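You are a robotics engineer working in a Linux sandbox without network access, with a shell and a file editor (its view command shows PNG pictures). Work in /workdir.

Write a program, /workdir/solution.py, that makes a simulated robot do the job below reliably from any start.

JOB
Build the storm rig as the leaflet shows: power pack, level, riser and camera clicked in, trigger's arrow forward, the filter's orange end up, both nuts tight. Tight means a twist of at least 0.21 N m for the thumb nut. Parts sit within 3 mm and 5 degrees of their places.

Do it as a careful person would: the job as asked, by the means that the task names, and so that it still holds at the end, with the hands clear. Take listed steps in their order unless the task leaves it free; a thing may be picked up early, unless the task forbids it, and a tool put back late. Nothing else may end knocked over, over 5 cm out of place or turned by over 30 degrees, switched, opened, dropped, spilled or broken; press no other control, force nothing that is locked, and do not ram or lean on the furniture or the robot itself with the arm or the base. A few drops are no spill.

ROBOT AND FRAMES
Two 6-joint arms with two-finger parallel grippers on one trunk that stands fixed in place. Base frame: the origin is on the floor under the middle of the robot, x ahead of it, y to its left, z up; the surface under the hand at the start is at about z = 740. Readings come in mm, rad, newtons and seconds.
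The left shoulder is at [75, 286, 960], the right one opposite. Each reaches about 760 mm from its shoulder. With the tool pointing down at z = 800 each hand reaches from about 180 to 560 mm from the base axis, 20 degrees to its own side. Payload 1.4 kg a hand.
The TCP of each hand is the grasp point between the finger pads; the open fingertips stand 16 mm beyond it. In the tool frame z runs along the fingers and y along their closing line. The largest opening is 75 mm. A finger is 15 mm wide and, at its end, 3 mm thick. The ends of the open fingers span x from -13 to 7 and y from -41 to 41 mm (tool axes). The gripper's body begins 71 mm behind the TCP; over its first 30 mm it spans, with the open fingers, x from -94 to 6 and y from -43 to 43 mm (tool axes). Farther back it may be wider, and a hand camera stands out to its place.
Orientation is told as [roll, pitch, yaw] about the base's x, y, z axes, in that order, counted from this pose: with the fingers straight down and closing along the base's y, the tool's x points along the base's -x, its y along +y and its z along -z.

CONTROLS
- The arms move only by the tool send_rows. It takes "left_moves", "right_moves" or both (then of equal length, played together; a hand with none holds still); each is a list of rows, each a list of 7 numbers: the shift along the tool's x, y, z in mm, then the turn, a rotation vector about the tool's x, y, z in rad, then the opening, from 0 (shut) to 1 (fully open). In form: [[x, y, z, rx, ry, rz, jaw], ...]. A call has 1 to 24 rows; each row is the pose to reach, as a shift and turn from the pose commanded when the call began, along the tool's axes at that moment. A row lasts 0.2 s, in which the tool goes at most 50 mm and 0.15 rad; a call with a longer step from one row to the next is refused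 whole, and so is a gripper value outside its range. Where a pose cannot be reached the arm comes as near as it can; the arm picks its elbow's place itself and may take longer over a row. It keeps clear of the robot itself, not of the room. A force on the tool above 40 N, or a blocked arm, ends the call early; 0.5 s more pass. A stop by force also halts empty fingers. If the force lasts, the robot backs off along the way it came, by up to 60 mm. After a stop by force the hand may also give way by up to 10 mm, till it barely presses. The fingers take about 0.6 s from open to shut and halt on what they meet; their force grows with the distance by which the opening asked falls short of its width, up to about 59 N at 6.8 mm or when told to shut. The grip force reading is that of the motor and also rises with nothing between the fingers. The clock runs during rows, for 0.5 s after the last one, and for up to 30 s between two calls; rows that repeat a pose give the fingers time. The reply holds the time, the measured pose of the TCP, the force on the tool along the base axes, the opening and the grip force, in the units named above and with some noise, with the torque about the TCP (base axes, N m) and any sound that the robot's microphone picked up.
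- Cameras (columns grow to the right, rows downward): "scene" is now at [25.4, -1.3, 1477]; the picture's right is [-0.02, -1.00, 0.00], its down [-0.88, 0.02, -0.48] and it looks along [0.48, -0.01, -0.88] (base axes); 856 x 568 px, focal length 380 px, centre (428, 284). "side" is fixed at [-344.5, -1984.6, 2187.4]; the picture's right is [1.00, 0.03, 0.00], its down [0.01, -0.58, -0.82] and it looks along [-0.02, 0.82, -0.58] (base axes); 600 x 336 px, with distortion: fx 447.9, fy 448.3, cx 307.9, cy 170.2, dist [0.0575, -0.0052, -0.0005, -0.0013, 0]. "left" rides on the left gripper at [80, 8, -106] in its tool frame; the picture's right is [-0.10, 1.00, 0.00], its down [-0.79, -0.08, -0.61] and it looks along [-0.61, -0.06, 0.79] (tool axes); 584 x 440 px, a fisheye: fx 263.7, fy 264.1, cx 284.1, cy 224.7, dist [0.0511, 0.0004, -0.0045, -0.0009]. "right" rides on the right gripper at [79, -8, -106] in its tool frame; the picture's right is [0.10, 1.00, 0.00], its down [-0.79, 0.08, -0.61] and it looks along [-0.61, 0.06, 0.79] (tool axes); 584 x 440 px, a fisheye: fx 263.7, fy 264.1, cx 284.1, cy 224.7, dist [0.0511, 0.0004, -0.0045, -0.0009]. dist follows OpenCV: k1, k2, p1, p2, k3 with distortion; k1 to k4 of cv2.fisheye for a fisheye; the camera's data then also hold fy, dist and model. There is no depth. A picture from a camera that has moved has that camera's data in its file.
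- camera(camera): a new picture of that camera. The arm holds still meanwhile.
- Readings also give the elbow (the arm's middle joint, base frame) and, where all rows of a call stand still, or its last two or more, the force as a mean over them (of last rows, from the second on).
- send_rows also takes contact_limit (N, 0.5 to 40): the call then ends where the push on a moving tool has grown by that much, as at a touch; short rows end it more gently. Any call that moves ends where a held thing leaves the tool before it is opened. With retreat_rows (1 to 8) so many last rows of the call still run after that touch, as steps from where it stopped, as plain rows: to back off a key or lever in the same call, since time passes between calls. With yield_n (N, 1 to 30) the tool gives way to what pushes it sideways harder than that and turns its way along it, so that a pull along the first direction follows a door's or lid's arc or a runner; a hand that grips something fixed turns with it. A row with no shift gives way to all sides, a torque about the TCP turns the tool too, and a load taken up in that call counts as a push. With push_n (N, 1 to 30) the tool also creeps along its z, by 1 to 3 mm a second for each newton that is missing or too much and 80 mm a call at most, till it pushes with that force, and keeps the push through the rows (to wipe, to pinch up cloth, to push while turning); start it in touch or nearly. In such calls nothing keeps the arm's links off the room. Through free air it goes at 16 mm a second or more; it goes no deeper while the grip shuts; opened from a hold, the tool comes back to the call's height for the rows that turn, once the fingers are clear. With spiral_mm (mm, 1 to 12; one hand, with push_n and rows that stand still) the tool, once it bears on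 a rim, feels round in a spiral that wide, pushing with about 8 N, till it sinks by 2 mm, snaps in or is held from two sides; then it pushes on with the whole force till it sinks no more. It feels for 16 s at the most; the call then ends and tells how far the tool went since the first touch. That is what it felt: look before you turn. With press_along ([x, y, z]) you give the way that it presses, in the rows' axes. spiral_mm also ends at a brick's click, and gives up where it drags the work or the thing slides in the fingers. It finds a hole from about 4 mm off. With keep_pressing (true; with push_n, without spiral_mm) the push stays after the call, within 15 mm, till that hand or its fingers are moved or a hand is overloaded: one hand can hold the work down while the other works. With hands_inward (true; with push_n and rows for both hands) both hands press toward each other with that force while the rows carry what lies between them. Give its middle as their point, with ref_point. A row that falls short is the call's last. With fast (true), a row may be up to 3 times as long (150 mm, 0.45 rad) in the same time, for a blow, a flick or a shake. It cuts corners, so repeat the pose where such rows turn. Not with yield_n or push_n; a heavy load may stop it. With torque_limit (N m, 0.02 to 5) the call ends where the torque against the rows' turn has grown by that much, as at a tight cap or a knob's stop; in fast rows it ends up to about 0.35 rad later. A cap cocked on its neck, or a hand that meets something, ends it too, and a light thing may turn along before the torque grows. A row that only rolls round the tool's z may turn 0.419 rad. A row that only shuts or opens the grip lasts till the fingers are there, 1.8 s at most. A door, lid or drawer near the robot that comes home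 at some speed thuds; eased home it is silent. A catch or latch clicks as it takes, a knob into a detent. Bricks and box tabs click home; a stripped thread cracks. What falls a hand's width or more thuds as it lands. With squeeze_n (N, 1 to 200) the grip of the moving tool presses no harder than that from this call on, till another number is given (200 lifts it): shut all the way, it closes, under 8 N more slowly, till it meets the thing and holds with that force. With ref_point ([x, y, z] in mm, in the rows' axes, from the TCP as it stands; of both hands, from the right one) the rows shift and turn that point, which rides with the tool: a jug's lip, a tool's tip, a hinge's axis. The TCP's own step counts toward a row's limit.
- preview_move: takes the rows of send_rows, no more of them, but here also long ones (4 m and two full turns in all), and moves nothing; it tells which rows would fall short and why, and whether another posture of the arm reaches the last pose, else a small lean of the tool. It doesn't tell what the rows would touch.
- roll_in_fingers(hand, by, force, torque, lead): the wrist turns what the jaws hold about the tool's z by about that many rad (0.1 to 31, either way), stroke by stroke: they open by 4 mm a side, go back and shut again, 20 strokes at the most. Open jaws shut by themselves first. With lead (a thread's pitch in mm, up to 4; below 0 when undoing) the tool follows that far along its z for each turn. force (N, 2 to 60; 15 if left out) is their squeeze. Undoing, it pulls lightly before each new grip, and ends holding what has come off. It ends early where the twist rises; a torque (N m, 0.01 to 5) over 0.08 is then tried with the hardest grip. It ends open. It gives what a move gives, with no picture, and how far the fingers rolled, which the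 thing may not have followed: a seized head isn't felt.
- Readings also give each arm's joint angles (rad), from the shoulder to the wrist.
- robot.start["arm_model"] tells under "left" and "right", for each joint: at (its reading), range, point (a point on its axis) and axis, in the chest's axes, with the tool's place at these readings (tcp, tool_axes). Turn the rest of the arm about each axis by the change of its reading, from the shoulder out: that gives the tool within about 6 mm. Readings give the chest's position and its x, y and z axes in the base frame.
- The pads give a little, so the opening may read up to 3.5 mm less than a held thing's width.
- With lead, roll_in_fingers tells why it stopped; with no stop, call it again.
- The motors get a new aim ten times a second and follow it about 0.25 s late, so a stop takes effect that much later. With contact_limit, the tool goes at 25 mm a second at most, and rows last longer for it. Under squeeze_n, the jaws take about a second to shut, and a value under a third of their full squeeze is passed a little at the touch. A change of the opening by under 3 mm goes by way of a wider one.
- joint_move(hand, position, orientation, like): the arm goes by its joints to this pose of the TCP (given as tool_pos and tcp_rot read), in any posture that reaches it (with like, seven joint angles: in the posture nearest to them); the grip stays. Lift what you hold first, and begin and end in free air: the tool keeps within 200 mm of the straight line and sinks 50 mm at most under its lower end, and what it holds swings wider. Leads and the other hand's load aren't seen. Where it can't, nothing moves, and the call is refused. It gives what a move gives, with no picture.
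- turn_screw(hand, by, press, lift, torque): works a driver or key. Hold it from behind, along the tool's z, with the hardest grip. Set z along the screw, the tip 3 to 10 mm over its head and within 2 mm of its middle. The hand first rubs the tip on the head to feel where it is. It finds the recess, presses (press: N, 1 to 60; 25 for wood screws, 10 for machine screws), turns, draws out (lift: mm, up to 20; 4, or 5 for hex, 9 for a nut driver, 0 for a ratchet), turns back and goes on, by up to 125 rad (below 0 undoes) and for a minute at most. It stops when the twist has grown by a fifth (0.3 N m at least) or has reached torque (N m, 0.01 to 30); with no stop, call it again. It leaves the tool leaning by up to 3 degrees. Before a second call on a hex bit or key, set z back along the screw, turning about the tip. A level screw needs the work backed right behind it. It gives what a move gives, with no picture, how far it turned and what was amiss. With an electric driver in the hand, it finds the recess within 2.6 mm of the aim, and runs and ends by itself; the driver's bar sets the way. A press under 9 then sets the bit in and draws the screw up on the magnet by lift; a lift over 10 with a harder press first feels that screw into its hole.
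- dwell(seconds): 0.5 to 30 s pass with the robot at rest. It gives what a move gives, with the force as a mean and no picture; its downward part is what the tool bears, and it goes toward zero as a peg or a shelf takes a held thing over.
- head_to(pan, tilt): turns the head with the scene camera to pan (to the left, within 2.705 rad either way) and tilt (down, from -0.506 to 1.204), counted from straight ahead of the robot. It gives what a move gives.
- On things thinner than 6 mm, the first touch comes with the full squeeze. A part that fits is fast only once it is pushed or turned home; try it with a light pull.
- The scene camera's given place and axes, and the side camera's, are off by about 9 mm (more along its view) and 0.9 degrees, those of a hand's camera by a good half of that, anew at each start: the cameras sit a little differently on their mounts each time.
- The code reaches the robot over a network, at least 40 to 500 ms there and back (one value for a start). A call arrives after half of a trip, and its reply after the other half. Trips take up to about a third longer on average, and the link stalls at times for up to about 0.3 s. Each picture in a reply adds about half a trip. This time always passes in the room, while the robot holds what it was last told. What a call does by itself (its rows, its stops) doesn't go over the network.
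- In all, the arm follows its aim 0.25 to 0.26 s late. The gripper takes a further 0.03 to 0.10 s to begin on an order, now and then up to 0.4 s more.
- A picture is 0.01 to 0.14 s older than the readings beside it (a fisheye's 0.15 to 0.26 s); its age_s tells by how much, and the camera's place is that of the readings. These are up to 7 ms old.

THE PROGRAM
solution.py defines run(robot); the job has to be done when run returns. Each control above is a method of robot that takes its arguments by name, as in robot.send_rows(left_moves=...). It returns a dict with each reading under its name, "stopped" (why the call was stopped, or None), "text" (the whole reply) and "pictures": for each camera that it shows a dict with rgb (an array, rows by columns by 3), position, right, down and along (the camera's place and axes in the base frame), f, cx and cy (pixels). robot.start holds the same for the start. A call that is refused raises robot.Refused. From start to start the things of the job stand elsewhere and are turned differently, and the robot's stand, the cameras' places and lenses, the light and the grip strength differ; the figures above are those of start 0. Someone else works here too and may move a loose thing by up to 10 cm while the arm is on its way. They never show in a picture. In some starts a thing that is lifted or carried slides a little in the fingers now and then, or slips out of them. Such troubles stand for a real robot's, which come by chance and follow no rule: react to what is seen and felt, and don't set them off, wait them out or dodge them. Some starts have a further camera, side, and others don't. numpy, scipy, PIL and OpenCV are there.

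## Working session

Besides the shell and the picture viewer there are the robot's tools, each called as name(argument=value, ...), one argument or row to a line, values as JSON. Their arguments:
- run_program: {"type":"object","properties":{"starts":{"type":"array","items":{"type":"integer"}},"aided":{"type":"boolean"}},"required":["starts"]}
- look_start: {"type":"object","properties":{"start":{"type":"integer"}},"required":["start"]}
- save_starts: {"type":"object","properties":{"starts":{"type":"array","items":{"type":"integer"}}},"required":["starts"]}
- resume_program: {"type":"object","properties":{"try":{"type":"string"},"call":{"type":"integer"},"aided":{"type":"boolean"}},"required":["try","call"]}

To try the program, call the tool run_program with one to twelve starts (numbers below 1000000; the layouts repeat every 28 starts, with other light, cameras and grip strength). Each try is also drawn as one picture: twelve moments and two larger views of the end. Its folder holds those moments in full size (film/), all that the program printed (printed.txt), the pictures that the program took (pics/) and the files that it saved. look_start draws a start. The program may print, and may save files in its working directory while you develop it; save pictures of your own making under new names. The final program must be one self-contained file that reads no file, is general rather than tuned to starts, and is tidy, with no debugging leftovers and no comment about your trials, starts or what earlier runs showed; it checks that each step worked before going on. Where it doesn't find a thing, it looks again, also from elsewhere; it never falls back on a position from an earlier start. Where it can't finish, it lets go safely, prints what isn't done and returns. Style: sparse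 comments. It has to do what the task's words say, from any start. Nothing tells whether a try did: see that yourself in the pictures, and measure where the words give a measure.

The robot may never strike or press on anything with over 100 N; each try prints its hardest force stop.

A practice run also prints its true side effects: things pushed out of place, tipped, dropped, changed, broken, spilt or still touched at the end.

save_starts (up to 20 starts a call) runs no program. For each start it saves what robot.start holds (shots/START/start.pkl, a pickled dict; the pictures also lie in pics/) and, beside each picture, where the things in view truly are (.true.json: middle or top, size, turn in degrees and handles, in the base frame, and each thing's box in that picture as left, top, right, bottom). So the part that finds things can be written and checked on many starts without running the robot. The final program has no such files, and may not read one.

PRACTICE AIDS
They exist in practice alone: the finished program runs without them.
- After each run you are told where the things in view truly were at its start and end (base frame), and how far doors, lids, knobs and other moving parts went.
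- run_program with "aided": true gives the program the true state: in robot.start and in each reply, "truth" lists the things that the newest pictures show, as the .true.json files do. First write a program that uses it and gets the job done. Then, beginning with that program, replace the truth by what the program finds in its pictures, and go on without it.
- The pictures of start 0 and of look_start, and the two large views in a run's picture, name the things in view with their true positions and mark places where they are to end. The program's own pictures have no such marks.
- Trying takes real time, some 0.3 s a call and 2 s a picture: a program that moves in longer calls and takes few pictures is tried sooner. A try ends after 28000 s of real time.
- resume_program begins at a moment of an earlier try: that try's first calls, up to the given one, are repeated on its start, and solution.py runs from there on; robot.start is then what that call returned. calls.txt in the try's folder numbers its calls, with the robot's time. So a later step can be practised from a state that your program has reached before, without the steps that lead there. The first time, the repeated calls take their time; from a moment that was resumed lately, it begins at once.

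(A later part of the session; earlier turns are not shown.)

```bash
cd /workdir && cat src/h_eyes.py
```

```text
# ---------------------------------------------------------------- seeing

Fit = namedtuple('Fit', 'M prior spread info merit')
# What gives a thing away: a colour, the heights at which it shows, and the width of that patch.
CUES = {PLATE: (YELLOW, [9], 200), ROOF: (SLATE, [3], 190), LEAFLET: (PAPER, [90, 130, 170], 250),
        RISER: (BLUE, [35], 50), NUT: (RED, [10], 28), LEVEL: (LIME, [18], 18), TRIGGER: (ORANGE, [20], 36),
        FILTER_STAND: (AMBER, [85, 95], 40), CAMERA: (BLACK, [35], 100), POST_STAND: (STEEL, [40, 70, 100, 130], 14),
        PACK: (BLACK, [22], 50), WEIGHT: (GREY, [10], 48), HOLDER: (GREY, [10, 25, 45, 65], 50)}
KIT = [*CUES, WEIGHT, NUT]
IN_STANDS = {FILTER_STAND: [(DARK_FILTER, pose((0, -20.5, 5)) @ spin(0, 0.03)), (TALL_FILTER, pose((0, 20.5, 5)) @ spin(0, 0.03))],
             POST_STAND: [(POST, pose((-35, 0, 5))), (POST, pose((35, 0, 5)))]}
MERITS = (0.62, 0.48)
UPRIGHT = np.array([0.15, 0.002, 0.002])
ADRIFT = np.array([4, 4, 4, 0.1, 0.1, 0.1])
BETWEEN_VIEWS = np.diag(np.square([1.2, 1.2, 1.2, 0.01, 0.01, 0.01]))


def on_table(shift, turn):
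    return np.r_[shift, shift, UPRIGHT, turn]


def levelled(T, z=TABLE):
    return standing(T[0, 3], T[1, 3], yaw_of(T), z)


class Eyes:
    """Keeps track of the arms and of the things on the table."""

    def __init__(self, robot):
        self.robot, self.belief, self.rng = robot, Belief(), np.random.default_rng(0)
        self.arms = [Arm(self.belief, name) for name in ('left', 'right')]
        self.neck = Frame(self.belief, np.eye(4), np.zeros(6))
        self.head = Frame(self.belief, np.eye(4), [6, 6, 9, 0.012, 0.012, 0.012], self.neck)
        self.sounds, self.whites, self.table = [], {}, np.array([[200.0, -600], [750, 350]])
        self.take(robot.start)
        for arm in self.arms:
            arm.mount = inv(arm.told(arm.q)) @ told_pose(robot.start['pictures'][arm.name])
            arm.camera = Frame(self.belief, arm.mount, [4, 4, 7, 0.007, 0.007, 0.007], arm)
        self.things = [Thing(self.belief, kind) for kind in sorted(KIT, key=KIT.index)]
        self.plate = self.things[0]
        for stand in self.things[:]:
            for kind, local in IN_STANDS.get(stand.kind, ()):
                self.things.append(Thing(self.belief, kind))
                self.things[-1].reset(stand, local, [1.2, 0.8, 0.4, 0.02, 0.006, 0.015])
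                self.things[-1].known, self.things[-1].rack = True, (stand, local)

    def take(self, reply):
        for arm in self.arms:
            turn = Rotation.from_euler('xyz', reply[arm.name + '_tcp_rot']).as_matrix()
            arm.read(pose(reply[arm.name + '_tool_pos'], turn) @ TOOL_DOWN)
            arm.opening = reply[arm.name + '_grip_width']
        return self.listen(reply)

    def listen(self, reply):
        self.sounds += re.findall(r'\w+', str(reply.get('heard', '')))
        return reply

    def clicked(self):
        return [sound for sound in self.sounds if sound in ('snap', 'pop')][-1:] == ['snap']

    def present(self):
        return [t for t in self.things if all(u.known for u in self.things if t.rides_on(u))]

    def riders(self, thing):
        return [t for t in self.things if t.rides_on(thing) and t.known or t is thing]

    # -- pictures

    def picture(self, arm=None):
        name = arm.name if arm else 'scene'
        return self.view(self.listen(self.robot.camera(camera=name))['pictures'][name], arm)

    def view(self, picture, arm=None):
        if not arm:
            self.neck.local = told_pose(picture)
        view = View(picture, arm.camera if arm else self.head)
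        for other in self.arms:
            links = UPPER_BALLS, FOREARM_BALLS, WRIST_BALLS, hand_balls(other.opening)
            for T, balls in zip(other.kin.frames(other.q), links[:0 if other is arm else 2 if other.held else 4]):
                view.block(apply(T, balls[:, :3]), balls[:, 3] + 3)
        spots = grid(*(np.linspace(40, n - 40, 34) for n in view.size))
        ground = self.ground(view, spots)
        bare = view.shows(spots) & (ground > self.table[0]).all(1) & (ground < self.table[1]).all(1)
        bare &= first_hits(self.scene(view), view.rays(spots))[1] < 0
        self.whites[arm] = view.balance(spots[bare], self.whites.get(arm, 150.0))
        return view

    @staticmethod
    def ground(view, uv):
        eye, rays = view.camera.T[:3, 3], view.rays(uv) @ view.camera.T[:3, :3].T
        return eye[:2] + rays[:, :2] * (TABLE - eye[2]) / np.minimum(rays[:, 2:], -0.01)

    def scene(self, view, apart=()):
        to_camera = inv(view.camera.T)
        scene = [(t.shape, to_camera @ t.T) for t in self.present() if t not in apart] + [(SHELF, to_camera @ pose((7, 0, 0)))]
        for arm in self.arms:
            if arm.held or arm.camera is view.camera:
                hand = fingers(FINGER_ROOTS, arm.opening) + ([] if arm in apart else fingers(FINGER_TIPS, arm.opening))
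                scene += [(shape, to_camera @ arm.T @ L) for shape, L in hand + [(GRIPPER_BODY, np.eye(4))]]
        return scene

    def match(self, view, thing):
        riders = self.riders(thing)
        return Match(view, [(t.shape, inv(thing.T) @ t.T) for t in riders], self.scene(view, riders),
                     PALE if thing.fallen else FAINT)

    # -- following what is known

    def fit(self, match, M, spread, turns=None):
        """The best fit near M. `turns` are tried about the subject's z on top of its doubt."""
        size, J = match.size(M), match.pixel_rates(M)[1]
        loose = np.sqrt(np.diag(J @ spread @ J.T).max() + size ** 2 * np.diag(spread)[3:].max())
        starts = [(M, M)]
        if turns is not None or loose > 2:
            pace = np.clip(3.5 / size, 0.06, 0.2)
            count = int(min(2.5 * np.sqrt(spread[5, 5]), 0.5) / pace)
            found = sorted(match.search(M, spread, np.arange(-count, count + 1) * pace if turns is None else turns),
                           key=lambda item: -item[0])
            starts = []
            for score, N in found:
                if score > 0.7 * found[0][0] and all(gap(N, other)[1] > 0.5 for other, _ in starts):
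                    starts.append((N, M if turns is None else pose(M[:3, 3], N[:3, :3])))
        fits = []
        for N, prior in starts[:4]:
            reach = np.clip(min(2.5 * loose, size / 6), 3, 9)
            N, share, info = match.refine(N, prior, spread, np.geomspace(reach, 2, 3 + (reach > 5)))
            fits.append(Fit(N, prior, spread, info, share * np.sqrt(match.colours(N)[1])))
        return max(fits, key=lambda fit: fit.merit, default=Fit(M, M, spread, np.zeros((6, 6)), 0.0))

    def accept(self, view, frame, fit):
        after = np.linalg.inv(np.linalg.inv(fit.spread) + fit.info)
        self.belief.correct(self.belief.relation(frame, view.camera), fit.spread, untwist(inv(fit.prior) @ fit.M), after)

    def expected(self, view, frame):
        M = inv(view.camera.T) @ frame.T
        blur = norm(M[:3, 3]) / view.f[0]
        noise = np.r_[np.full(3, 0.1 + 0.25 * blur), np.full(3, 0.002 + 0.002 * blur)]
        return M, self.belief.spread(frame, view.camera) + np.diag(noise ** 2)

    def see_fingers(self, view, arm):
        match = Match(view, fingers(FINGER_TIPS, arm.opening), self.scene(view, [arm]))
        M, spread = self.expected(view, arm)
        fit = self.fit(match, M, spread)
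        if fit.merit > 0.5:
            self.accept(view, arm, fit)

    def track(self, view, thing, learn=True, least=0.45):
        """True if the thing shows where it is expected, False if it should but doesn't, None if it is out of sight."""
        match, (M, spread) = self.match(view, thing), self.expected(view, thing)
        in_sight = match.colours(M)[0]
        if in_sight < 0.15:
            return None
        fit = self.fit(match, M, spread)
        shift = untwist(inv(M) @ fit.M)
        surprise = shift @ np.linalg.solve(spread, shift)
        if fit.merit > least and surprise < (40 if fit.merit < 0.7 else 80):
            if learn:
                self.accept(view, thing, fit)
            return True
        return False if in_sight > (0.6 if fit.merit > 0.15 else 0.25) else None

    def middle(self, thing):
        return apply(thing.T, thing.shape.middle)

    def loose(self):
        return [t for t in self.things if t.known and t.parent is None]

    def look(self, arm, *subjects):
        """Follows what a hand's camera shows, the subjects each by itself. Gives the view and what was seen."""
        view, seen = self.picture(arm), {}
        away = {t: norm(self.middle(t) - view.camera.T[:3, 3]) for t in self.loose() if t.kind is not LEAFLET}
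        if not arm.held:
            self.see_fingers(view, arm)
        near = sorted((t for t in away if away[t] < 330 + 2 * t.shape.reach), key=lambda t: away[t] / t.shape.reach)
        racked = [t for t in self.things if t.parent in near and t.parent.kind in IN_STANDS]
        for thing in dict.fromkeys([*near, *racked, *subjects]):
            seen[thing] = self.track(view, thing)
        for thing in near:
            in_sight = self.match(view, thing).colours(inv(view.camera.T) @ thing.T)[0]
            missed = seen[thing] is False and any(seen.values())
            if not thing.fallen and (missed or not thing.examined and in_sight > 0.7 and away[thing] < 340):
                seen[thing] = self.examine(view, thing, seen[thing])
            if seen[thing]:
                thing.misses = 0
        return view, seen

    def examine(self, view, thing, seen):
        """Makes sure which way round a thing stands, and looks for it near by if it has been moved."""
        if thing.examined and not thing.kind.grips:
            return None
        match, spot = self.match(view, thing), self.middle(thing)[:2]
        merit = self.fit(match, *self.expected(view, thing)).merit if seen else 0.0
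        if not (seen and thing.kind.round):
            seen = self.find(view, thing, max(merit + 0.04, 0.55), [spot], 4) or seen
        if not seen:
            spots = [other for other in self.likely_spots(view, thing, 8) if norm(other - spot) < 160]
            seen = any(self.find(view, thing, least, spots) for least in MERITS)
        if not seen and norm(self.middle(thing) - view.camera.T[:3, 3]) < 340:
            thing.misses += 1
            if not thing.examined or thing.misses > 1 and thing is not self.plate:
                thing.not_at.append(spot)
                thing.lose()
        thing.examined |= seen
        return seen

    # -- finding things

    def unexplained(self, view, apart=()):
        """A mask of the pixels that show the table's top or something on it that is not accounted for."""
        uv = grid(*(np.arange(1.5, n, 4) for n in view.size))
        rays = view.rays(uv)
        free = (first_hits(self.scene(view, apart), rays, -0.5)[1] < 0) & view.shows(uv)
        return cv2.resize(np.float32(free.reshape(len(np.unique(uv[:, 0])), -1).T), tuple(view.size)) > 0.9

    def likely_spots(self, view, thing, count):
        """Places on the table where the thing's telling colour shows and nothing known accounts for it."""
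        colour, heights, width = CUES[thing.kind]
        xs, ys = (np.arange(a, b, 5.0) for a, b in zip(*self.table + ((-15,), (15,))))
        uv = view.pixel(grid(heights, xs, ys)[:, [1, 2, 0]] + TABLE * EZ)
        tones = view.sample(uv, view.tones)
        sign = np.max([likeness(tones, tone(np.multiply(colour[:3], shade))) for shade in (1, colour[3])], 0)
        sign *= np.clip(norm(tones - tone(np.ones(3))) / 0.15 - 0.5, 0, 1)
        free = view.sample(uv, np.float32(self.unexplained(view, self.riders(thing))))
        if np.ptp(colour[:3]) < 0.05:
            ground = self.ground(view, uv)
            free *= ((ground > self.table[0] + 10) & (ground < self.table[1] - 10)).all(1)
        sign, free = (cv2.GaussianBlur(v.reshape(len(heights), len(xs), -1).mean(0), (0, 0), width / 16)
                      for v in (sign * free, free))
        sign /= 0.2 + 0.8 * free
        if view.camera is not self.head:
            sign *= np.hypot(xs[:, None] - view.camera.T[0, 3], ys - view.camera.T[1, 3]) < 420
        spots = []
        while len(spots) < count and sign.max() > 0.08:
            i, j = np.unravel_index(sign.argmax(), sign.shape)
            spots.append((xs[i], ys[j]))
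            cv2.circle(sign, (int(j), int(i)), int(5 + width / 10), 0, -1)
        return spots

    def scan(self, view, match, T, doubt, alike):
        """The best fit about the pose T, turned any way unless it looks alike from all sides."""
        M, seen = inv(view.camera.T) @ T, adjoint(inv(T)) @ view.camera.jacobian()
        count = 1 if alike else int(2 * PI / np.clip(6 / match.size(M), 0.13, 0.26)) + 1
        spread = seen @ self.belief.P @ seen.T + np.diag(np.square(doubt))
        return self.weighed(match, self.fit(match, M, spread, np.arange(count) * 2 * PI / count))

    @staticmethod
    def weighed(match, fit):
        in_sight = match.colours(fit.M)[0]
        return fit._replace(merit=fit.merit * (0.7 + 0.3 * in_sight) * (in_sight > 0.35))

    def overlaps(self, thing, T):
        others = {other: (other.T, 0) for other in self.present() if not other.rides_on(thing)}
        return np.mean(distances(others, apply(T, thing.shape.skin), 0) < -2.5) > 0.15

    def ruled_out(self, thing, T, merit):
        return merit < 0.7 and any(norm(apply(T, thing.shape.middle)[:2] - wrong) < 20 for wrong in thing.not_at)

    def find(self, view, thing, merit, spots=None, shift=None):
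        """Looks for a thing that stands upright on the table."""
        match, shift, best = self.match(view, thing), shift or 4 + thing.shape.reach / 7, None
        for spot in self.likely_spots(view, thing, 5) if spots is None else spots:
            fit = self.scan(view, match, standing(*spot, 0) @ pose(-match.middle * (1, 1, 0)),
                            [shift, shift, 0.6, 0.006, 0.006, 0.15], thing.kind.round)
            if fit.merit > merit and not self.ruled_out(thing, view.camera.T @ fit.M, fit.merit):
                best, merit = fit, fit.merit
            if merit > 0.8:
                break
        if best is None:
            return False
        thing.reset(None, levelled(view.camera.T @ best.M), on_table(40, 0.3))
        thing.known, thing.misses = True, 0
        M, spread = self.expected(view, thing)
        N, _, info = self.match(view, thing).refine(best.M, M, spread, (2,))
        self.accept(view, thing, Fit(N, M, spread, info, merit))
        return True

    def outline_table(self, view):
        """Finds the rectangle that takes in the most of the table's colour and the least of any other."""
        xs, ys = np.arange(120, 1050, 8.0), np.arange(-1000, 800, 8.0)
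        uv = view.pixel(grid(xs, ys, [TABLE]))
        off = np.abs(view.sample(uv, cv2.blur(view.tones, (3, 3))) - tone(np.ones(3)))
        gain = ((off < (0.6, 0.2, 0.2)).all(1) - 0.5) * view.sample(uv, np.float32(self.unexplained(view)))
        gain, spans = gain.reshape(len(xs), -1), [slice(None), slice(None)]
        for axis in (1, 0, 1, 0):
            total = np.cumsum(gain[spans[0]].sum(0) + 0.1 if axis else gain[:, spans[1]].sum(1) + 0.1)
            last = (total - np.minimum.accumulate(total)).argmax()
            spans[axis] = slice(total[:last + 1].argmin(), last + 1)
        if len(xs[spans[0]]) > 30 and len(ys[spans[1]]) > 60:
            self.table = np.array([xs[spans[0]][[0, -1]], ys[spans[1]][[0, -1]]]).T

    def find_missing(self, view, merits=MERITS):
        for merit in merits:
            for thing in self.things:
                if not (thing.known or thing.fallen) and self.find(view, thing, merit):
                    thing.examined = False
                    if thing.kind is LEAFLET and view.camera is self.head:
                        self.outline_table(view)

    def survey(self):
        """Checks every thing with the head camera and looks for those that are missing."""
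        view = self.picture()
        if not self.plate.known:
            self.outline_table(view)
        for thing in self.loose():
            if thing.fallen or thing.examined and not thing.kind.grips:
                continue
            if self.track(view, thing, learn=False) is False and self.find(view, thing, MERITS[0]):
                thing.examined = False
        self.find_missing(view)
        return view

    # -- finding what has fallen

    def odd_spots(self, view, thing, count):
        """Points on the table or on things, where the picture shows the thing's colours instead of theirs."""
        xs, ys = (np.arange(1.0, n, 3) for n in view.size)
        uv, eye, scene = grid(xs, ys), view.camera.T[:3, 3], self.scene(view, [thing])
        depth, owner, colours, _ = first_hits(scene, view.rays(uv), up=view.camera.T[2, :3])
        rays = view.rays(uv) @ view.camera.T[:3, :3].T
        depth = np.minimum(depth, (TABLE - eye[2]) / np.minimum(rays[:, 2], -0.01))
        X, tones = eye + depth[:, None] * rays, view.sample(uv, view.tones).reshape(len(xs), -1, 3)
        due = tone(np.where(owner[:, None] < 0, 1.0, colours)).reshape(tones.shape)
        off = np.array([tones - np.roll(due, shift, (0, 1)) for shift in grid([-1, 0, 1], [-1, 0, 1])])
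        off[..., 0] -= np.clip(off[..., 0], -0.7, 0)
        own = np.max([likeness(tones, tone(shade * colour[:3])) for colour in np.unique(thing.shape.colours, axis=0)
                      for shade in (1, colour[3])], 0)

        def amid(mask):
            return cv2.erode(np.uint8(mask.reshape(own.shape)), np.ones((3, 3)))
        fair = view.shows(uv) & ((X[:, :2] > self.table[0]) & (X[:, :2] < self.table[1])).all(1)
        fair &= owner < [shape for shape, _ in scene].index(SHELF)
        busy = norm(view.sample(uv, cv2.morphologyEx(view.tones, cv2.MORPH_GRADIENT, np.ones((3, 3))))).reshape(own.shape)
        odd = np.maximum(norm(off).min(0), 1.4 * (busy - np.median(busy)) * amid(fair & (owner < 0)))
        sign = own * np.clip(odd / 0.4 - 0.5, 0, 1) * amid(fair)
        away = norm(X[:, :2] - self.middle(thing)[:2])
        blur = np.median(thing.shape.hi - thing.shape.lo) * view.f[0] / np.median(depth[np.argsort(away)[:50]]) / 9 + 0.5
        sign = cv2.GaussianBlur(sign, (0, 0), blur).ravel() / (1 + away / 200)
        spots = []
        while len(spots) < count and sign.max() > 0.06:
            i = sign.argmax()
            spots.append(X[i] + rays[i] / min(rays[i, 2], -0.4) * np.min(thing.shape.hi - thing.shape.lo) / 2 * (1, 1, 0))
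            sign[norm(uv - uv[i]) < 8 * blur] = 0
        return spots

    def lying_poses(self, view, thing, spots):
        """The ways in which a fallen thing may lie at these spots or at its haunts: (merit, pose, rest), best first."""
        others, shift, found = self.scene(view, [thing]), 3 + thing.shape.reach / 6, []
        for spot, rest in itertools.product(spots, thing.kind.rests):
            fit = self.scan(view, Match(view, [(thing.shape, rest)], others, PALE), pose(spot),
                            [shift, shift, 3, 0.04, 0.04, 0.15], thing.kind.round and abs(rest[2, 2]) > 0.99)
            found.append((fit.merit, view.camera.T @ fit.M @ rest, rest))
        for T in thing.haunts:
            match = self.match(view, thing)
            fit = self.weighed(match, self.fit(match, inv(view.camera.T) @ T, np.diag(ADRIFT ** 2)))
            found.append((fit.merit, view.camera.T @ fit.M, None))
        found = [(merit, T, rest) for merit, T, rest in found
                 if not (self.ruled_out(thing, T, merit) or self.overlaps(thing, T))]
        return sorted(found, key=lambda item: -item[0])

    def agree(self, sights, T, root):
        """Fits one pose to several pictures, each given as a match and the inverse of its camera's pose."""
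        spread = root @ root.T
        for match, C in sights:
            fit = self.fit(match, C @ T, spread + BETWEEN_VIEWS)
            if fit.merit > 0.35:
                T, spread = inv(C) @ fit.M, np.linalg.inv(np.linalg.inv(fit.spread) + fit.info)
        fits = [self.fit(match, C @ T, BETWEEN_VIEWS) for match, C in sights]
        weights = [match.colours(fit.M)[0] + 0.05 for (match, _), fit in zip(sights, fits)]
        return np.average([fit.merit for fit in fits], weights=weights) * min(1, 0.6 + 0.3 * sum(weights)), T

    def decide(self, thing, sights, guesses):
        """Takes the guess at a fallen thing's pose that suits all the pictures best. False if none does."""
        options = []
        for _, T, rest in guesses:
            merit, T = self.agree(sights, T, np.diag(ADRIFT))
            options.append((merit - 0.05, T, np.diag(ADRIFT / 2), False))
            if rest is not None:
                z = min((TABLE, self.plate.T[2, 3] + 9), key=lambda z: abs((T @ inv(rest))[2, 3] - z))
                root = adjoint(inv(rest)) * on_table(3, 0.08)
                merit, T = self.agree(sights, levelled(T @ inv(rest), z) @ rest, root)
                options.append((merit, levelled(T @ inv(rest), z) @ rest, root, z == TABLE and rest[2, 2] > 0.99))
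        merit, T, root, upright = max(options, key=lambda option: option[0], default=(0, None, None, None))
        self.note('decide', thing.kind.name, [(round(o[0], 2), round(np.degrees(lean_of(o[1])))) for o in options])
        if merit > 0.42:
            thing.reset(None, T, root)
            thing.known, thing.examined, thing.fallen = True, True, not upright
        return thing.known
```

```bash
cd /workdir && cat src/g_plan.py
```

```text
# ---------------------------------------------------------------- planning

Way = namedtuple('Way', 'cost arm grip')
Meeting = namedtuple('Meeting', 'cost give take hold T')
Ghost = namedtuple('Ghost', 'shape number')
BACK_OFF, NUT_BACK_OFF, HOVER, CRUISE, HANDS_APART = 55.0, 28.0, 10.0, 18.0, 6.0
# What it costs to set a part down and take it anew, and to pass it from hand to hand.
STAGE, PASSING = 6.0, 9.0


def open_for(grip, play=9.0):
    return min(FULL_OPENING, grip.width + 2 * play)


@lru_cache(None)
def usable_grips(kind):
    """The grips at which the hand touches the part with its pads alone."""
    def free(grip, opening, backs, least):
        balls = hand_balls(opening)
        X = apply(backed(grip.T, np.array(backs)), balls[:, :3])
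        return (kind.shape.distance(X.reshape(-1, 3)).reshape(len(backs), -1) - balls[:, 3]).min() > least
    return [g for g in kind.grips if free(g, g.width + 1, [0], 0) and free(g, open_for(g), range(0, 60, 8), 1.5)]


def distances(layout, X, r, horizon=45.0):
    """From balls at X (..., 3) to the table and to a layout: {thing: (pose, doubt)}."""
    shape, r = X.shape[:-1], np.broadcast_to(r, X.shape[:-1]).ravel()
    X = X.reshape(-1, 3)
    d = np.full(len(X), horizon)
    for thing, (T, doubt) in layout.items():
        s = thing.shape
        local = (X - T[:3, 3]) @ T[:3, :3]
        outside = np.maximum(s.lo - local, local - s.hi)
        near = np.flatnonzero(np.maximum(np.maximum(outside[:, 0], outside[:, 1]), outside[:, 2]) - r - doubt < d)
        if len(near):
            d[near] = np.minimum(d[near], s.distance(local[near]) - r[near] - doubt)
    return d.reshape(shape)


def arm_balls(arm, q, opening, load=()):
    """Places (n, m, 3) and radii of the balls that fill the hand, its load, the wrist and the forearm."""
    upper, fore, wrist, tool = arm.kin.frames(q)
    hand = np.vstack([hand_balls(opening), np.c_[np.reshape(load, (-1, 3)), np.zeros(len(load))]])
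    groups = ((tool, hand), (wrist, WRIST_BALLS), (fore, FOREARM_BALLS))
    X = np.concatenate([apply(T, B[:, :3]) for T, B in groups], 1)
    return X, np.concatenate([B[:, 3] for _, B in groups]), len(hand), (upper[:, :3, 3], fore[:, :3, 3])


def body(arm, q, opening):
    """An arm as a layout."""
    links = UPPER_BALLS, FOREARM_BALLS, WRIST_BALLS, hand_balls(opening)
    return {Ghost(Balls(balls), 0): place for balls, place in zip(links, zip(arm.kin.frames(q), (20, 20, 15, 0)))}


def clearance(arm, q, opening, layout, load=()):
    """How far the arm stays from things and from the table, and whether it keeps off the robot."""
    X, r, hand, upper_arm = arm_balls(arm, q, opening, load)
    things, table = distances(layout, X, r).min(1), (X[..., 2] - r).min(1) - TABLE
    own = [SHELF.distance(X.reshape(-1, 3)).reshape(X.shape[:2]) - r - 9,
           segment_distance(X, (-60, 0, 800), (-60, 0, 1600)) - r - 60,
           segment_distance(X[:, :hand], *upper_arm) - r[:hand] - 38]
    own += [segment_distance(X[:, :hand + 1], (60, y, 860), (60, y, 958)) - r[:hand + 1] - 72 for y in (-300, 300)]
    return things, table, np.min([d.min(1) for d in own], 0)


def grip_costs(arm, grip, kind, T, layout, offsets, play=9.0, margin=1.0, back=BACK_OFF):
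    """For each twin of a part at T: the cost of holding it by `grip`, also when it is moved by `offsets`."""
    tools = kind.twins @ grip.T
    backs = backed(tools[:, None], back * np.array([0.35, 0.7, 1]))
    carried = pose(offsets) @ tools[:, None]
    q = arm.kin.joints(T @ np.concatenate([carried, pose(offsets[0]) @ backs], 1))
    room = joint_room(q).min(1)
    costs, fit = np.full(len(tools), np.inf), np.flatnonzero(room > 0.045 * margin)
    if len(fit):
        things, table, own = (d.reshape(len(fit), -1).min(1)
                              for d in clearance(arm, q[fit].reshape(-1, 6), open_for(grip, play), layout))
        cost = grip.cost + 2 * np.clip(1 - room[fit] / 0.35, 0, 1) ** 2 + 3 * np.clip(1 - things / 14, 0, 1) ** 2
        costs[fit] = np.where(np.min([things, table, own], 0) > 5 * margin - 3.5, cost, np.inf)
    return costs


def lift_offsets(kind):
    return np.outer([0, 0.5, 1], (kind.lift + HOVER) * EZ)


def seat_offsets(kind):
    start = kind.entry + HOVER * unit(kind.entry)
    return np.array([kind.drop * EZ, (kind.drop * EZ + start) / 2, start, start + 10 * EZ])


def pick_costs(arm, grip, kind, T, layout, margin=1.0):
    return grip_costs(arm, grip, kind, T, layout, lift_offsets(kind) @ T[:3, :3], 9.0, margin)


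def seat_costs(arm, grip, kind, T, layout, margin=1.0):
    back = NUT_BACK_OFF if kind is NUT else BACK_OFF
    return grip_costs(arm, grip, kind, T, layout, seat_offsets(kind), 4.0, margin, back)


def ways(costs, arms, kind, T, layout, fine=False):
    """The cost of each (arm, grip) that works at T."""
    found = {(arm, grip): costs(arm, grip, kind, T, layout).min()
             for arm in arms for grip in usable_grips(kind) if grip.fine or not fine}
    return {key: cost for key, cost in found.items() if np.isfinite(cost)}


def padded(layout, extra):
    return {thing: (T, doubt + extra) for thing, (T, doubt) in layout.items()}


def pick_cost(arms, kind, T, layout, fine=False):
    """What it costs to take a part at T with some room to spare."""
    best = np.inf
    for grip in sorted(usable_grips(kind), key=lambda grip: grip.cost):
        if grip.cost < best and (grip.fine or not fine):
            best = min(best, *(pick_costs(arm, grip, kind, T, padded(layout, 7)).min() for arm in arms))
    return best


def roomy(arm, tools, opening, layout):
    """Which of many tool poses the arm can take, and what their lack of room costs."""
    q, balls = arm.kin.joints(tools), hand_balls(opening)
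    lowest = (tools[:, 2, :3] @ balls[:, :3].T - balls[:, 3]).min(1) + tools[:, 2, 3]
    index = np.flatnonzero((joint_room(q) > 0.06) & (lowest > TABLE + 2))[:1500]
    things, table, own = clearance(arm, q[index], opening, layout)
    cost = 3 * np.clip(1 - things / 20, 0, 1) ** 2 + 2 * np.clip(1 - joint_room(q[index]) / 0.35, 0, 1) ** 2
    free = np.min([things, table, own], 0) > 2
    return index[free], cost[free]


def pinches(kind, grip, slack=1.5):
    """Whether both fingertips would bear on the part, and nothing else of the hand."""
    def gaps(T, opening):
        balls = hand_balls(opening)
        return kind.shape.distance(apply(T, balls[:, :3])) - balls[:, 3], balls
    inside, balls = gaps(grip.T, grip.width - 4)
    pads = [(inside < 0) & (balls[:, 2] > -10) & (side * balls[:, 1] > 0) for side in (-1, 1)]
    return (min(pad.sum() for pad in pads) > 2 and gaps(grip.T, grip.width + slack)[0].min() > 0
            and all(gaps(backed(grip.closing().T, back), open_for(grip))[0].min() > 2 for back in (0, 15, 35)))


@lru_cache(None)
def any_grips(kind, count=500):
    """Grips from all sides, each across one of the part's solids."""
    shape, rng, grips = kind.shape, np.random.default_rng(0), []
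    sizes = np.sort(shape.halves, 1)[:, 1:].prod(1)
    for i in rng.choice(len(sizes), 12 * count, p=sizes / sizes.sum()):
        half, axis = shape.halves[i], rng.integers(3)
        point = rng.uniform(-half, half) * (np.arange(3) != axis) * (EZ if shape.radii[i] and axis < 2 else 1)
        T = (inv(shape.to_blocks[i]) @ spin(2, rng.uniform(-PI, PI) * (shape.radii[i] > 0))
             @ pose(point, np.roll(np.eye(3), axis - 1, 0)) @ spin(2, PI * rng.integers(2)) @ spin(1, rng.uniform(-PI, PI)))
        grip = Grip(backed(T, 8), 2 * half[axis], False, 4 + (0.01 + 0.2 * kind.mass) * norm(T[:3, 3] - shape.middle))
        if len(grips) < count and grip.width < 68 and pinches(kind, grip):
            grips.append(grip)
    return grips


@lru_cache(None)
def flush_grips(kind):
    """Grips from edge to edge for a filter that lies flat. It is as wide as the jaws open, so they end just above it."""
    grips = []
    for turn, tilt, quarter in grid([PI / 2, -PI / 2], [-0.25, 0, 0.3, 0.55], [0, 1][:1 + (kind is DARK_FILTER)]):
        height = 3 + 8 * (np.cos(tilt) + abs(np.sin(tilt)))
        T = backed(pose(kind.shape.middle) @ spin(0, PI / 2) @ spin(2, turn), height) @ spin(1, -tilt)
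        grips.append(Grip(backed(T, 8), FULL_OPENING, False, 4 + 12 * tilt ** 2, tuple(quarter * PI / 2 * T[1, :3])))
    return grips


def varied_grips(kind, count, rng, skew):
    """Random variants of a part's grips, not yet checked."""
    bases = usable_grips(kind) + any_grips(kind)
    picks, wobble = rng.integers(len(bases), size=count), rng.uniform(-1, 1, (count, 5)) * rng.uniform(size=(count, 1)) ** 0.5
    tools = np.array([grip.T for grip in bases])[picks] @ pose(8 * EZ + wobble[:, :2] @ [(6, 0, 0), (0, 0, 4)])
    tools = backed(rng.choice(kind.twins, count) @ tools @ spin(1, 0.35 * wobble[:, 2]), 8)
    return [Grip(T, base.width, False, max(4, base.cost) + 0.7 * abs(x) + 1.5 * skew * np.hypot(a, b),
                 (skew * a * (0.5 if base.width < 5 else 0.15), 0, skew * b * 0.2))
            for T, base, (x, _, _, a, b) in zip(tools, map(bases.__getitem__, picks), wobble)]


def headroom(kind, grips, rests):
    """(rests, grips): how far the open hand stays off the table when the part lies in each of these rests."""
    balls, ups = hand_balls(0), (np.array(rests)[:, None] @ kind.twins)[..., 2, :]
    rooms = []
    for grip in grips:
        up = ups @ grip.T
        lowest = (up[..., :3] @ balls[:, :3].T - balls[:, 3]).min(-1) + up[..., 3] - np.abs(up[..., 1]) * open_for(grip) / 2
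        rooms.append(np.where(up[..., 2] < -0.2, lowest, -np.inf).max(1))
    return np.reshape(rooms, (-1, len(ups))).T


@lru_cache(None)
def righting(kind):
    """For each rest: what it costs to get the part from there into a fine grip, and the grips that lead on."""
    costs = np.array([0 if rest[2, 2] > 0.99 or kind is POST else np.inf for rest in kind.rests])
    grips, links = varied_grips(kind, 25000, np.random.default_rng(0), 0), [[] for _ in costs]
    rooms = headroom(kind, grips, kind.rests)
    for cost in (STAGE, 2 * STAGE):
        onward = np.minimum(rooms, rooms[costs < cost].max(0, initial=-np.inf))
        for rest in np.flatnonzero(np.isinf(costs)):
            fit = [replace(g, cost=g.cost + 3 * max(1 - room / 12, 0) ** 2) for g, room in zip(grips, onward[rest]) if room > 2.5]
            links[rest] = list(itertools.islice((g for g in sorted(fit, key=lambda g: g.cost) if pinches(kind, g)), 24))
            costs[rest] = cost if len(links[rest]) > 3 else np.inf
    return costs, links


def cost_to_go(kind, grips):
    """What it will cost to get from each of these grips to a fine one, by way of the table."""
    return STAGE + np.where(headroom(kind, grips, kind.rests) > 2.5, righting(kind)[0][:, None], np.inf).min(0, initial=PASSING)


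def odd_ways(arms, kind, T, layout, rng):
    """Like `ways`, with grips from any side and a little askew, for a part that is hard to get at."""
    links = [replace(grip, T=twin @ grip.T) for grips in righting(kind)[1] for grip in grips for twin in kind.twins]
    grips, found = links + varied_grips(kind, 20000, rng, 1), {}
    skews = pose(8 * EZ) @ twist([(0, 0, 0, *grip.skew) for grip in grips]) @ pose(-8 * EZ)
    tools = T @ np.array([grip.T for grip in grips]) @ skews
    for arm in arms:
        index, cost = roomy(arm, tools, min(open_for(grip) for grip in kind.grips), layout)
        fit = [grips[i] for i in index]
        cost += [grip.cost for grip in fit]
        for order in (cost + cost_to_go(kind, fit), cost + 6 * tools[index, 2, 2] ** 2):
            for grip in itertools.islice((fit[i] for i in np.argsort(order) if pinches(kind, fit[i])), 30):
                found[arm, grip] = pick_costs(arm, grip.closing(), kind, T, layout).min()
    return {key: cost for key, cost in found.items() if np.isfinite(cost)}


def best_way(first, second):
    both = [Way(first[key] + second[key], *key) for key in first if key in second]
    return min(both, key=lambda way: way.cost, default=None)


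def reach_costs(kind, keys, poses, offsets):
    """A quick bound from reach alone: the cost (poses, keys) of each (arm, grip)."""
    costs = np.empty((len(poses), len(keys)))
    for i, (arm, grip) in enumerate(keys):
        tools = pose(offsets[[0, -1]])[:, None] @ kind.twins[::2 if kind.round else 1] @ grip.T
        room = joint_room(arm.kin.joints(poses[:, None, None] @ tools)).min(1).max(1)
        costs[:, i] = np.where(room > 0.05, grip.cost + 2 * np.clip(1 - room / 0.35, 0, 1) ** 2, np.inf)
    return costs


def without(layout, *things):
    return {t: place for t, place in layout.items() if isinstance(t, Ghost) or not any(map(t.rides_on, things))}


def footprint(shape, rest=np.eye(4)):
    points = apply(rest, shape.skin) * (1, 1, 0)
    return points[np.unique(np.round(points / 16), axis=0, return_index=True)[1]]


def flat_distances(layout, X):
    """From points to the outlines of things, as seen from above."""
    d = np.full(X.shape[:-1], np.inf)
    for thing, (T, doubt) in layout.items():
        x, y, _ = T[:3, np.abs(T[2, :3]).argmin()]
        axes = spin(2, np.arctan2(y, x))[:3, :2]
        own, local = apply(T, thing.shape.skin) @ axes, X @ axes
        outside = np.maximum(own.min(0) - local, local - own.max(0))
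        d = np.minimum(d, norm(np.maximum(outside, 0)) + np.minimum(outside.max(-1), 0) - doubt)
    return d


def fall_risk(X, layout, table):
    """How badly a part would land if it slipped at these points."""
    beyond = np.maximum(table[0] - X[..., :2], X[..., :2] - table[1]).max(-1)
    return (X[..., 2] - TABLE) / 50 + 3 * (flat_distances(layout, X) < 15) + np.clip(12 + beyond / 5, 0, 25)


def free_spots(kind, rest, layout, table, rng, count=250):
    """Poses on the table with room around them, and how much."""
    x, y = rng.uniform(np.maximum(table[0], (200, -800)), np.minimum(table[1], (620, 800)), (int(count * (8 + kind.shape.reach / 5)), 2)).T
    poses = standing(x, y, rng.uniform(-PI, PI, len(x)))
    X = apply(poses, footprint(kind.shape, rest))
    inside = np.minimum(X[..., :2] - table[0], table[1] - X[..., :2]).min((1, 2))
    room = np.minimum(flat_distances(layout, X).min(1), np.minimum(inside, X[..., 0].min(1) - 190) + 5)
    keep = np.flatnonzero(room > 15)[:count]
    return poses[keep] @ rest, room[keep]


def stopover(kind, first, second, layout, later, table, rng, rest=np.eye(4)):
    """A spot that one of the `first` ways can serve, and one of the `second` can take from with `later` in place."""
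    def fitting(found, least):
        rooms = headroom(kind, [grip for _, grip in found], [rest])[0]
        return sorted((key for key, room in zip(found, rooms) if room > least), key=found.get)[:14]
    layouts, sides = (padded(layout, 2), padded({**layout, **later}, 2)), (fitting(first, 0), fitting(second, 2))
    spots, room = free_spots(kind, rest, layouts[1], table, rng) if all(sides) else ((), ())
    if not len(spots):
        return None, None
    bounds = [reach_costs(kind, keys, spots, lift_offsets(kind) @ rest[:3, :3]) + [found[key] for key in keys]
              for found, keys in zip((first, second), sides)]
    extra = 2 * np.clip(1 - room / 60, 0, 1)
    bound = bounds[0].min(1) + bounds[1].min(1) + extra
    best = np.inf, None, None
    for i in np.argsort(bound)[:40]:
        if bound[i] >= best[0] - 0.5:
            break
        put, take = (best_way(found, {key: pick_costs(*key, kind, raised(spots[i], spare), things).min()
                                      for key in (keys[j] for j in np.argsort(b[i])[:4])})
                     for found, keys, b, things, spare in zip((first, second), sides, bounds, layouts, (2, 0)))
        if put.cost + take.cost + extra[i] < best[0]:
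            best = put.cost + take.cost + extra[i], put._replace(cost=put.cost + take.cost), spots[i]
    return best[1:]


def hand_gap(give, take):
    """How far two hands stay apart while one closes in on a part and the other then leaves it."""
    def between(staying, moving):
        near, far = Balls(hand_balls(staying.width)), hand_balls(open_for(moving))
        X = apply(inv(staying.T) @ backed(moving.T, np.array([0, 10, 25, BACK_OFF])), far[:, :3])
        return (near.distance(X.reshape(-1, 3)).reshape(4, -1) - far[:, 3]).min()
    return min(between(give, take), between(take, give))


def meeting(kind, first, second, layout, table, rng, count=1200):
    """How one of the `first` ways can pass a part to one of the `second` in the air; None if none can."""
    places = pose(rng.uniform((250, -200, TABLE + 50), (540, 200, TABLE + 300), (count, 3)))
    risk, layout = 0.4 * fall_risk(places[:, :3, 3], layout, table), padded(layout, 12)
    places = places @ twist(rng.normal(size=(count, 6)) * 0.3) @ spin(1, rng.uniform(-PI, PI, count))
    pairs = [(a, b) for a in first for b in second if a[0] is not b[0]]
    order = np.argsort([first[a] + second[b] for a, b in pairs] + rng.uniform(0, 5, len(pairs)))
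    found, tried = [], 0
    for (giver, give), (taker, take) in (pairs[k] for k in np.repeat(order, min(3, len(kind.twins)))[:2500]):
        hold = replace(take, T=rng.choice(kind.twins) @ take.T)
        apart = hand_gap(give, hold)
        if apart < HANDS_APART:
            continue
        # The hands come at the part each from its own side.
        facing = Rotation.align_vectors([(0, giver.side, 0)], [give.T[:3, 2] - hold.T[:3, 2]])[0].as_matrix()
        poses = places @ pose(R=facing) @ pose(-give.T[:3, 3])
        q, p = (arm.kin.joints(poses[:, None] @ backed(grip.T, np.array([0, 0.5, 1]) * BACK_OFF))
                for arm, grip in ((giver, give), (taker, hold)))
        room = np.minimum(joint_room(q), joint_room(p)).min(1)
        costs = (first[giver, give] + second[taker, take] + 20 / apart
                 + np.where(room > 0.12, risk + 3 * np.clip(1 - room / 0.4, 0, 1) ** 2, np.inf))
        load = apply(inv(give.T), kind.shape.skin)
        for i in np.argsort(costs)[:min(12, np.isfinite(costs).sum())]:
            rooms = (clearance(giver, q[i, :1], give.width, layout, load),
                     clearance(giver, q[i], open_for(give), {**layout, **body(taker, p[i, 0], take.width)}),
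                     clearance(taker, p[i], open_for(take), {**layout, **body(giver, q[i, 0], give.width)}))
            if (np.hstack(rooms).min(1) > (HANDS_APART - 2, 20, 10)).all():
                found.append(Meeting(costs[i], Way(costs[i], giver, give), Way(0, taker, take), hold.T, poses[i]))
                break
        tried += 1
        if len(found) >= 12 or tried >= 80:
            break
    return min(found, key=lambda plan: plan.cost, default=None)


def drag_plan(arms, part, layout, table, rng, count=20000):
    """How shut fingertips can draw a part to where it can be picked up: the way, and the shift."""
    def handy(T):
        if not part.fallen:
            return np.isfinite(pick_cost(arms, kind, T, layout))
        x, y, _ = apply(T, kind.shape.middle)
        return rooms[-1] > 35 and 250 < np.hypot(x - 60, abs(y) - 300) < 440

    kind, T, outline = part.kind, part.T, footprint(part.shape, part.T)
    X = apply(T, kind.shape.skin)
    top = X[(X[:, 2] - 0.08 * norm(X - X.mean(0))).argmax()] if part.fallen else apply(T, kind.top)
    heading, lean, roll = rng.uniform((-PI, 0, -PI), (PI, 1.15, PI), (count, 3)).T
    tools = inv(T) @ backed(pose(top) @ spin(2, heading) @ spin(1, lean) @ TOOL_DOWN @ spin(2, roll), FINGER[0, 0])
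    hooks = sorted((cost + lean[i], k, i) for k, arm in enumerate(arms) for i, cost in zip(*roomy(arm, T @ tools, 0, layout)))
    for length, bearing in grid([50, 80, 120, 160, 220], np.arange(0, 6.2, 0.3)):
        shifts = np.outer(np.arange(0, length + 1, 10), [np.cos(bearing), np.sin(bearing), 0])
        path, swept = pose(shifts) @ T, outline + shifts[:, None]
        rooms = flat_distances(layout, swept).min(1)
        inside = np.minimum(swept[-1, :, :2] - np.maximum(table[0], (195, -1000)), table[1] - swept[-1, :, :2]).min()
        if inside > 5 and (rooms >= np.minimum(8, rooms[0] + 0.15 * norm(shifts))).all() and handy(path[-1]):
            for cost, k, i in hooks[:30]:
                poses = np.concatenate([path, raised(path[[0, -1]], 25)]) @ tools[i]
                if len(roomy(arms[k], poses, 0, layout)[0]) == len(poses):
                    return Way(cost, arms[k], Grip(tools[i], 0, False, cost)), shifts[-1]
    return None, None


def joint_line(arm, a, b, step=9.0):
    ends = arm.told(np.array([a, b]))
    length = norm(ends[0, :3, 3] - ends[1, :3, 3]) + 150 * norm(b - a)
    return np.linspace(a, b, int(length / step) + 2)


def waypoints(arm, ends, count, rng):
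    """Joint readings through which a way between two ends may lead."""
    A, B = arm.kin.frames(ends)[3]
    lifted = [raised(backed(T, back), height)
              for T in (A, B) for back, height in ((0, 12), (0, 30), (0, 70), (0, 130), (50, 0), (90, 40))]
    mixed = ends[0] + rng.uniform(-0.15, 1.15, (count, 1)) * (ends[1] - ends[0])
    level = arm.kin.frames(mixed)[3]
    level[:, :2, 3] += rng.normal(size=(count, 2)) * 50
    level[:, 2, 3] = rng.uniform(min(A[2, 3], B[2, 3]), max(A[2, 3], B[2, 3]) + 40, count)
    mixed += rng.normal(size=(count, 6)) * 0.25 - rng.uniform(size=(count, 1)) * (0, 0.7, 0.3, -0.5, 0, 0)
    near = ends[rng.integers(2, size=count)] + rng.uniform(size=(count, 1)) * (rng.normal(size=(count, 6)) * 0.2 - (0, 0.6, 0, -0.3, 0, 0))
    nodes = np.vstack([arm.kin.joints(np.vstack([lifted, level])), mixed, near])
    return nodes[joint_room(nodes) > 0.03]


def route(arm, goal, opening, layout, load, floor, risk, rng):
    """Joint readings that lead the arm to `goal`, closely spaced, and the room at each; None if there is no way."""
    ends = np.array([arm.q, goal])
    tips = arm.kin.frames(ends)[3]

    def rooms(q):
        things, table, own = clearance(arm, q, opening, layout, load)
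        return np.stack([things, table + TABLE - floor, own + CRUISE], 1)
    at_ends = rooms(ends)

    def fits(q):
        away = norm(arm.kin.frames(q)[3][:, None, :3, 3] - tips[:, :3, 3])
        needed = np.minimum(CRUISE, (at_ends - 1.5 + np.maximum(away - 10, 0)[..., None] * (0.25, 0.5, 0.25)).min(1))
        return (rooms(q) >= needed).all(1)

    for count in (40, 100, 250) if len(load) else (0, 30, 100, 250)[:2 if floor > TABLE else 4]:
        nodes = waypoints(arm, ends, count, rng)
        nodes = np.vstack([ends, nodes[fits(nodes)] if len(nodes) else nodes])
        scaled, edges = nodes * (1, 1, 0.8, 0.5, 0.5, 0.4) + 1e-9 * rng.normal(size=nodes.shape), np.triu_indices(len(nodes), 1)
        lengths = norm(scaled[:, None] - scaled) + 0.05
        if len(load):
            X = apply(arm.kin.frames((nodes[:, None] + nodes) / 2)[3], load.mean(0))
            risks = risk(X)
            halves = norm(X - np.diagonal(X).T) * (risks + np.diagonal(risks)) / 600
            lengths += halves + halves.T
        passed, lengths = set(), np.triu(lengths, 1)
        for _ in range(40 + count):
            before = dijkstra(lengths, False, 1, True)[1]
            if before[0] < 0:
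                break
            chain = [0]
            while chain[-1] != 1:
                chain.append(before[chain[-1]])
            for a, b in {tuple(sorted(edge)) for edge in itertools.pairwise(chain)} - passed:
                blocked = np.flatnonzero(~fits(q := joint_line(arm, nodes[a], nodes[b])))
                if len(blocked):
                    spot = scaled[a] + (scaled[b] - scaled[a]) * blocked[len(blocked) // 2] / (len(q) - 1)
                    near = segment_distance(spot, scaled[edges[0]], scaled[edges[1]])[:, 0]
                    lengths[edges] *= 1 + np.clip(1 - near / 0.3, 0, 1)
                    lengths[a, b] = np.inf
                    break
                passed.add((a, b))
            else:
                path = np.vstack([joint_line(arm, nodes[a], nodes[b], 4.0)[1:] for a, b in itertools.pairwise(chain)])
                return path, (rooms(path)[:, :2] + (0, floor - TABLE)).min(1)
    return None


def steps_of(kind):
    return [step for step, (what, _, _) in enumerate(STEPS) if what is kind]


def place_on_plate(step):
    _, under, at = STEPS[step]
    return pose(at) if under is None else place_on_plate(under) @ pose(at)


def lane(arm, T):
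    """A layout that keeps the table free between an arm and a part."""
    line = np.array([60, -300 * arm.side, TABLE]) - T[:3, 3]
    return {Ghost(Shape([box(GREY, (-80, 300), 220, (0, 1))], 50), -1): (standing(*T[:2, 3], np.arctan2(line[1], line[0])), 0)}


def rig_before(step, plate):
    """The layout of the parts that sit on the plate when a step comes."""
    return {Ghost(STEPS[s][0].shape, s): (plate @ place_on_plate(s), 1.0) for s in range(step)}


def slide(A, B, steps):
    """Poses on the table that lead from A to B."""
    s = np.linspace(0, 1, steps)
    x, y, z = (A[:3, 3] + np.outer(s, B[:3, 3] - A[:3, 3])).T
    return standing(x, y, yaw_of(A) + s * wrap(yaw_of(B) - yaw_of(A)), z)


def plate_way(arms, plate, path, layout):
    def along(T):
        return {t: (T @ inv(plate.T) @ P if t.rides_on(plate) else P, doubt) for t, (P, doubt) in layout.items() if t is not plate}
    found = [Way(max(grip_costs(arm, grip, PLATE, T, along(T), np.array([0 * EZ, 8 * EZ]))[0] for T in path), arm, grip)
             for arm in arms for grip in usable_grips(PLATE)
             if joint_room(arm.kin.joints(path @ grip.T)).min() > 0.1]
    return min((way for way in found if np.isfinite(way.cost)), key=lambda way: way.cost, default=None)


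def wrist_play(arm, seats):
    """Over how many rad the hand can turn a nut at each of these seats, if it can bring one there."""
    tools = pose(seat_offsets(NUT)[[0, -1]])[:, None] @ NUT.twins @ usable_grips(NUT)[0].T
    free = (joint_room(arm.kin.joints(seats[:, None, None] @ tools)) > 0.08).sum(-1)
    return free[:, 0] * (free[:, 1] > 1) * NUT.period


def pairing_cost(picks, seats):
    """The least total cost of taking like parts to their seats. Each entry holds the costs (..., keys)."""
    return np.min([sum((a + b).min(-1) for a, b in zip(order, seats)) for order in itertools.permutations(picks)], 0)


def reach_bound(arms, poses, layout):
    """For each pose of the plate: what reach alone adds to the cost of the later steps."""
    cost = 0
    for kind in (HOLDER, TRIGGER, *FILTERS, POST, ROOF):
        keys = [(arm, grip) for arm in arms for grip in usable_grips(kind) if grip.fine]
        seats = [reach_costs(kind, keys, poses @ place_on_plate(step), seat_offsets(kind)) for step in steps_of(kind)]
        picks = [np.minimum(reach_costs(kind, keys, part.T[None], lift_offsets(kind)), 50 if part.parent else 2.5)
                 for part in layout if part.kind is kind]
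        cost = cost + pairing_cost(picks, seats)
    return cost


def racked_cost(arms, T, layout):
    """The cost of the parts that go from their stands to the plate at T, since they cannot be set down on the way."""
    cost, fixed = 0, {thing: place for thing, place in layout.items() if thing.parent or not thing.kind.grips}
    for kind in (*FILTERS, POST):
        keys = [(arm, grip) for arm in arms for grip in usable_grips(kind)]
        picks = [ways(pick_costs, arms, kind, part.T, without(fixed, part)) for part in layout if part.kind is kind]
        seats = [ways(seat_costs, arms, kind, T @ place_on_plate(step), rig_before(step, T)) for step in steps_of(kind)]
        cost += pairing_cost(*([np.array([found.get(key, 25) for key in keys]) for found in side] for side in (picks, seats)))
    return cost


def plate_plan(arms, plate, layout, table, shiftable):
    """Where the plate should lie for the hands to reach every seat, and which parts lie in its way."""
    here, yaws = plate.T, np.radians([-135, -120, -105, -90, -75, -60, -45])
    x, y, yaw = grid(np.arange(max(table[0][0] + 95, 300), 470, 20), np.arange(-420, 161, 20), [*yaws, yaw_of(here)]).T
    poses = np.vstack([here[None], standing(x, y, yaw)])
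    play = np.min([np.max([wrist_play(arm, poses @ place_on_plate(step)) for arm in arms], 0) for step in steps_of(NUT)], 0)
    poses, play = poses[play > 1.9], play[play > 1.9]
    paths = np.array([slide(here, T, 9) for T in poses])
    moved = norm((poses - here).reshape(-1, 16)) > 0
    cost = (moved + norm(poses[:, :3, 3] - here[:3, 3]) / 250 + np.abs(wrap(yaw_of(poses) - yaw_of(here)))
            + np.minimum(4, 3 * wrap(yaw_of(poses) + PI / 2) ** 2) + 2 * np.clip(3.4 - play, 0, None))
    corners = apply(poses, grid([-125, 125], [-85, 85], [0]))[..., :2]
    cost[moved & (np.minimum(corners - np.maximum(table[0], (195, -1000)), table[1] - corners).min((1, 2)) < 0)] = np.inf
    in_way = {}
    for thing, (T, doubt) in without(layout, plate).items():
        local = apply(inv(paths[:, 1:]), apply(T, footprint(thing.shape)))
        in_way[thing] = moved & ((np.abs(local[..., :2]) - (125, 85)).max(-1).min((1, 2)) < 10 + doubt)
        cost[in_way[thing]] += 1.3 + (thing.shape.reach / 60) ** 2 if thing in shiftable else np.inf
    index = np.flatnonzero(np.isfinite(cost))
    cost[index] += reach_bound(arms, poses[index], layout)
    found = []
    for i in sorted(index, key=cost.__getitem__)[:150]:
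        blockers = [thing for thing in in_way if in_way[thing][i]]
        if not moved[i] or plate_way(arms, plate, paths[i], without(layout, *blockers)):
            found.append((cost[i] + 0.7 * racked_cost(arms, poses[i], layout), poses[i], blockers))
        if len(found) >= 30 or len(found) >= 8 and min(f[0] for f in found) < cost[i] + 12:
            break
    return min(found, key=lambda f: f[0], default=(0, here, []))[1:]
```

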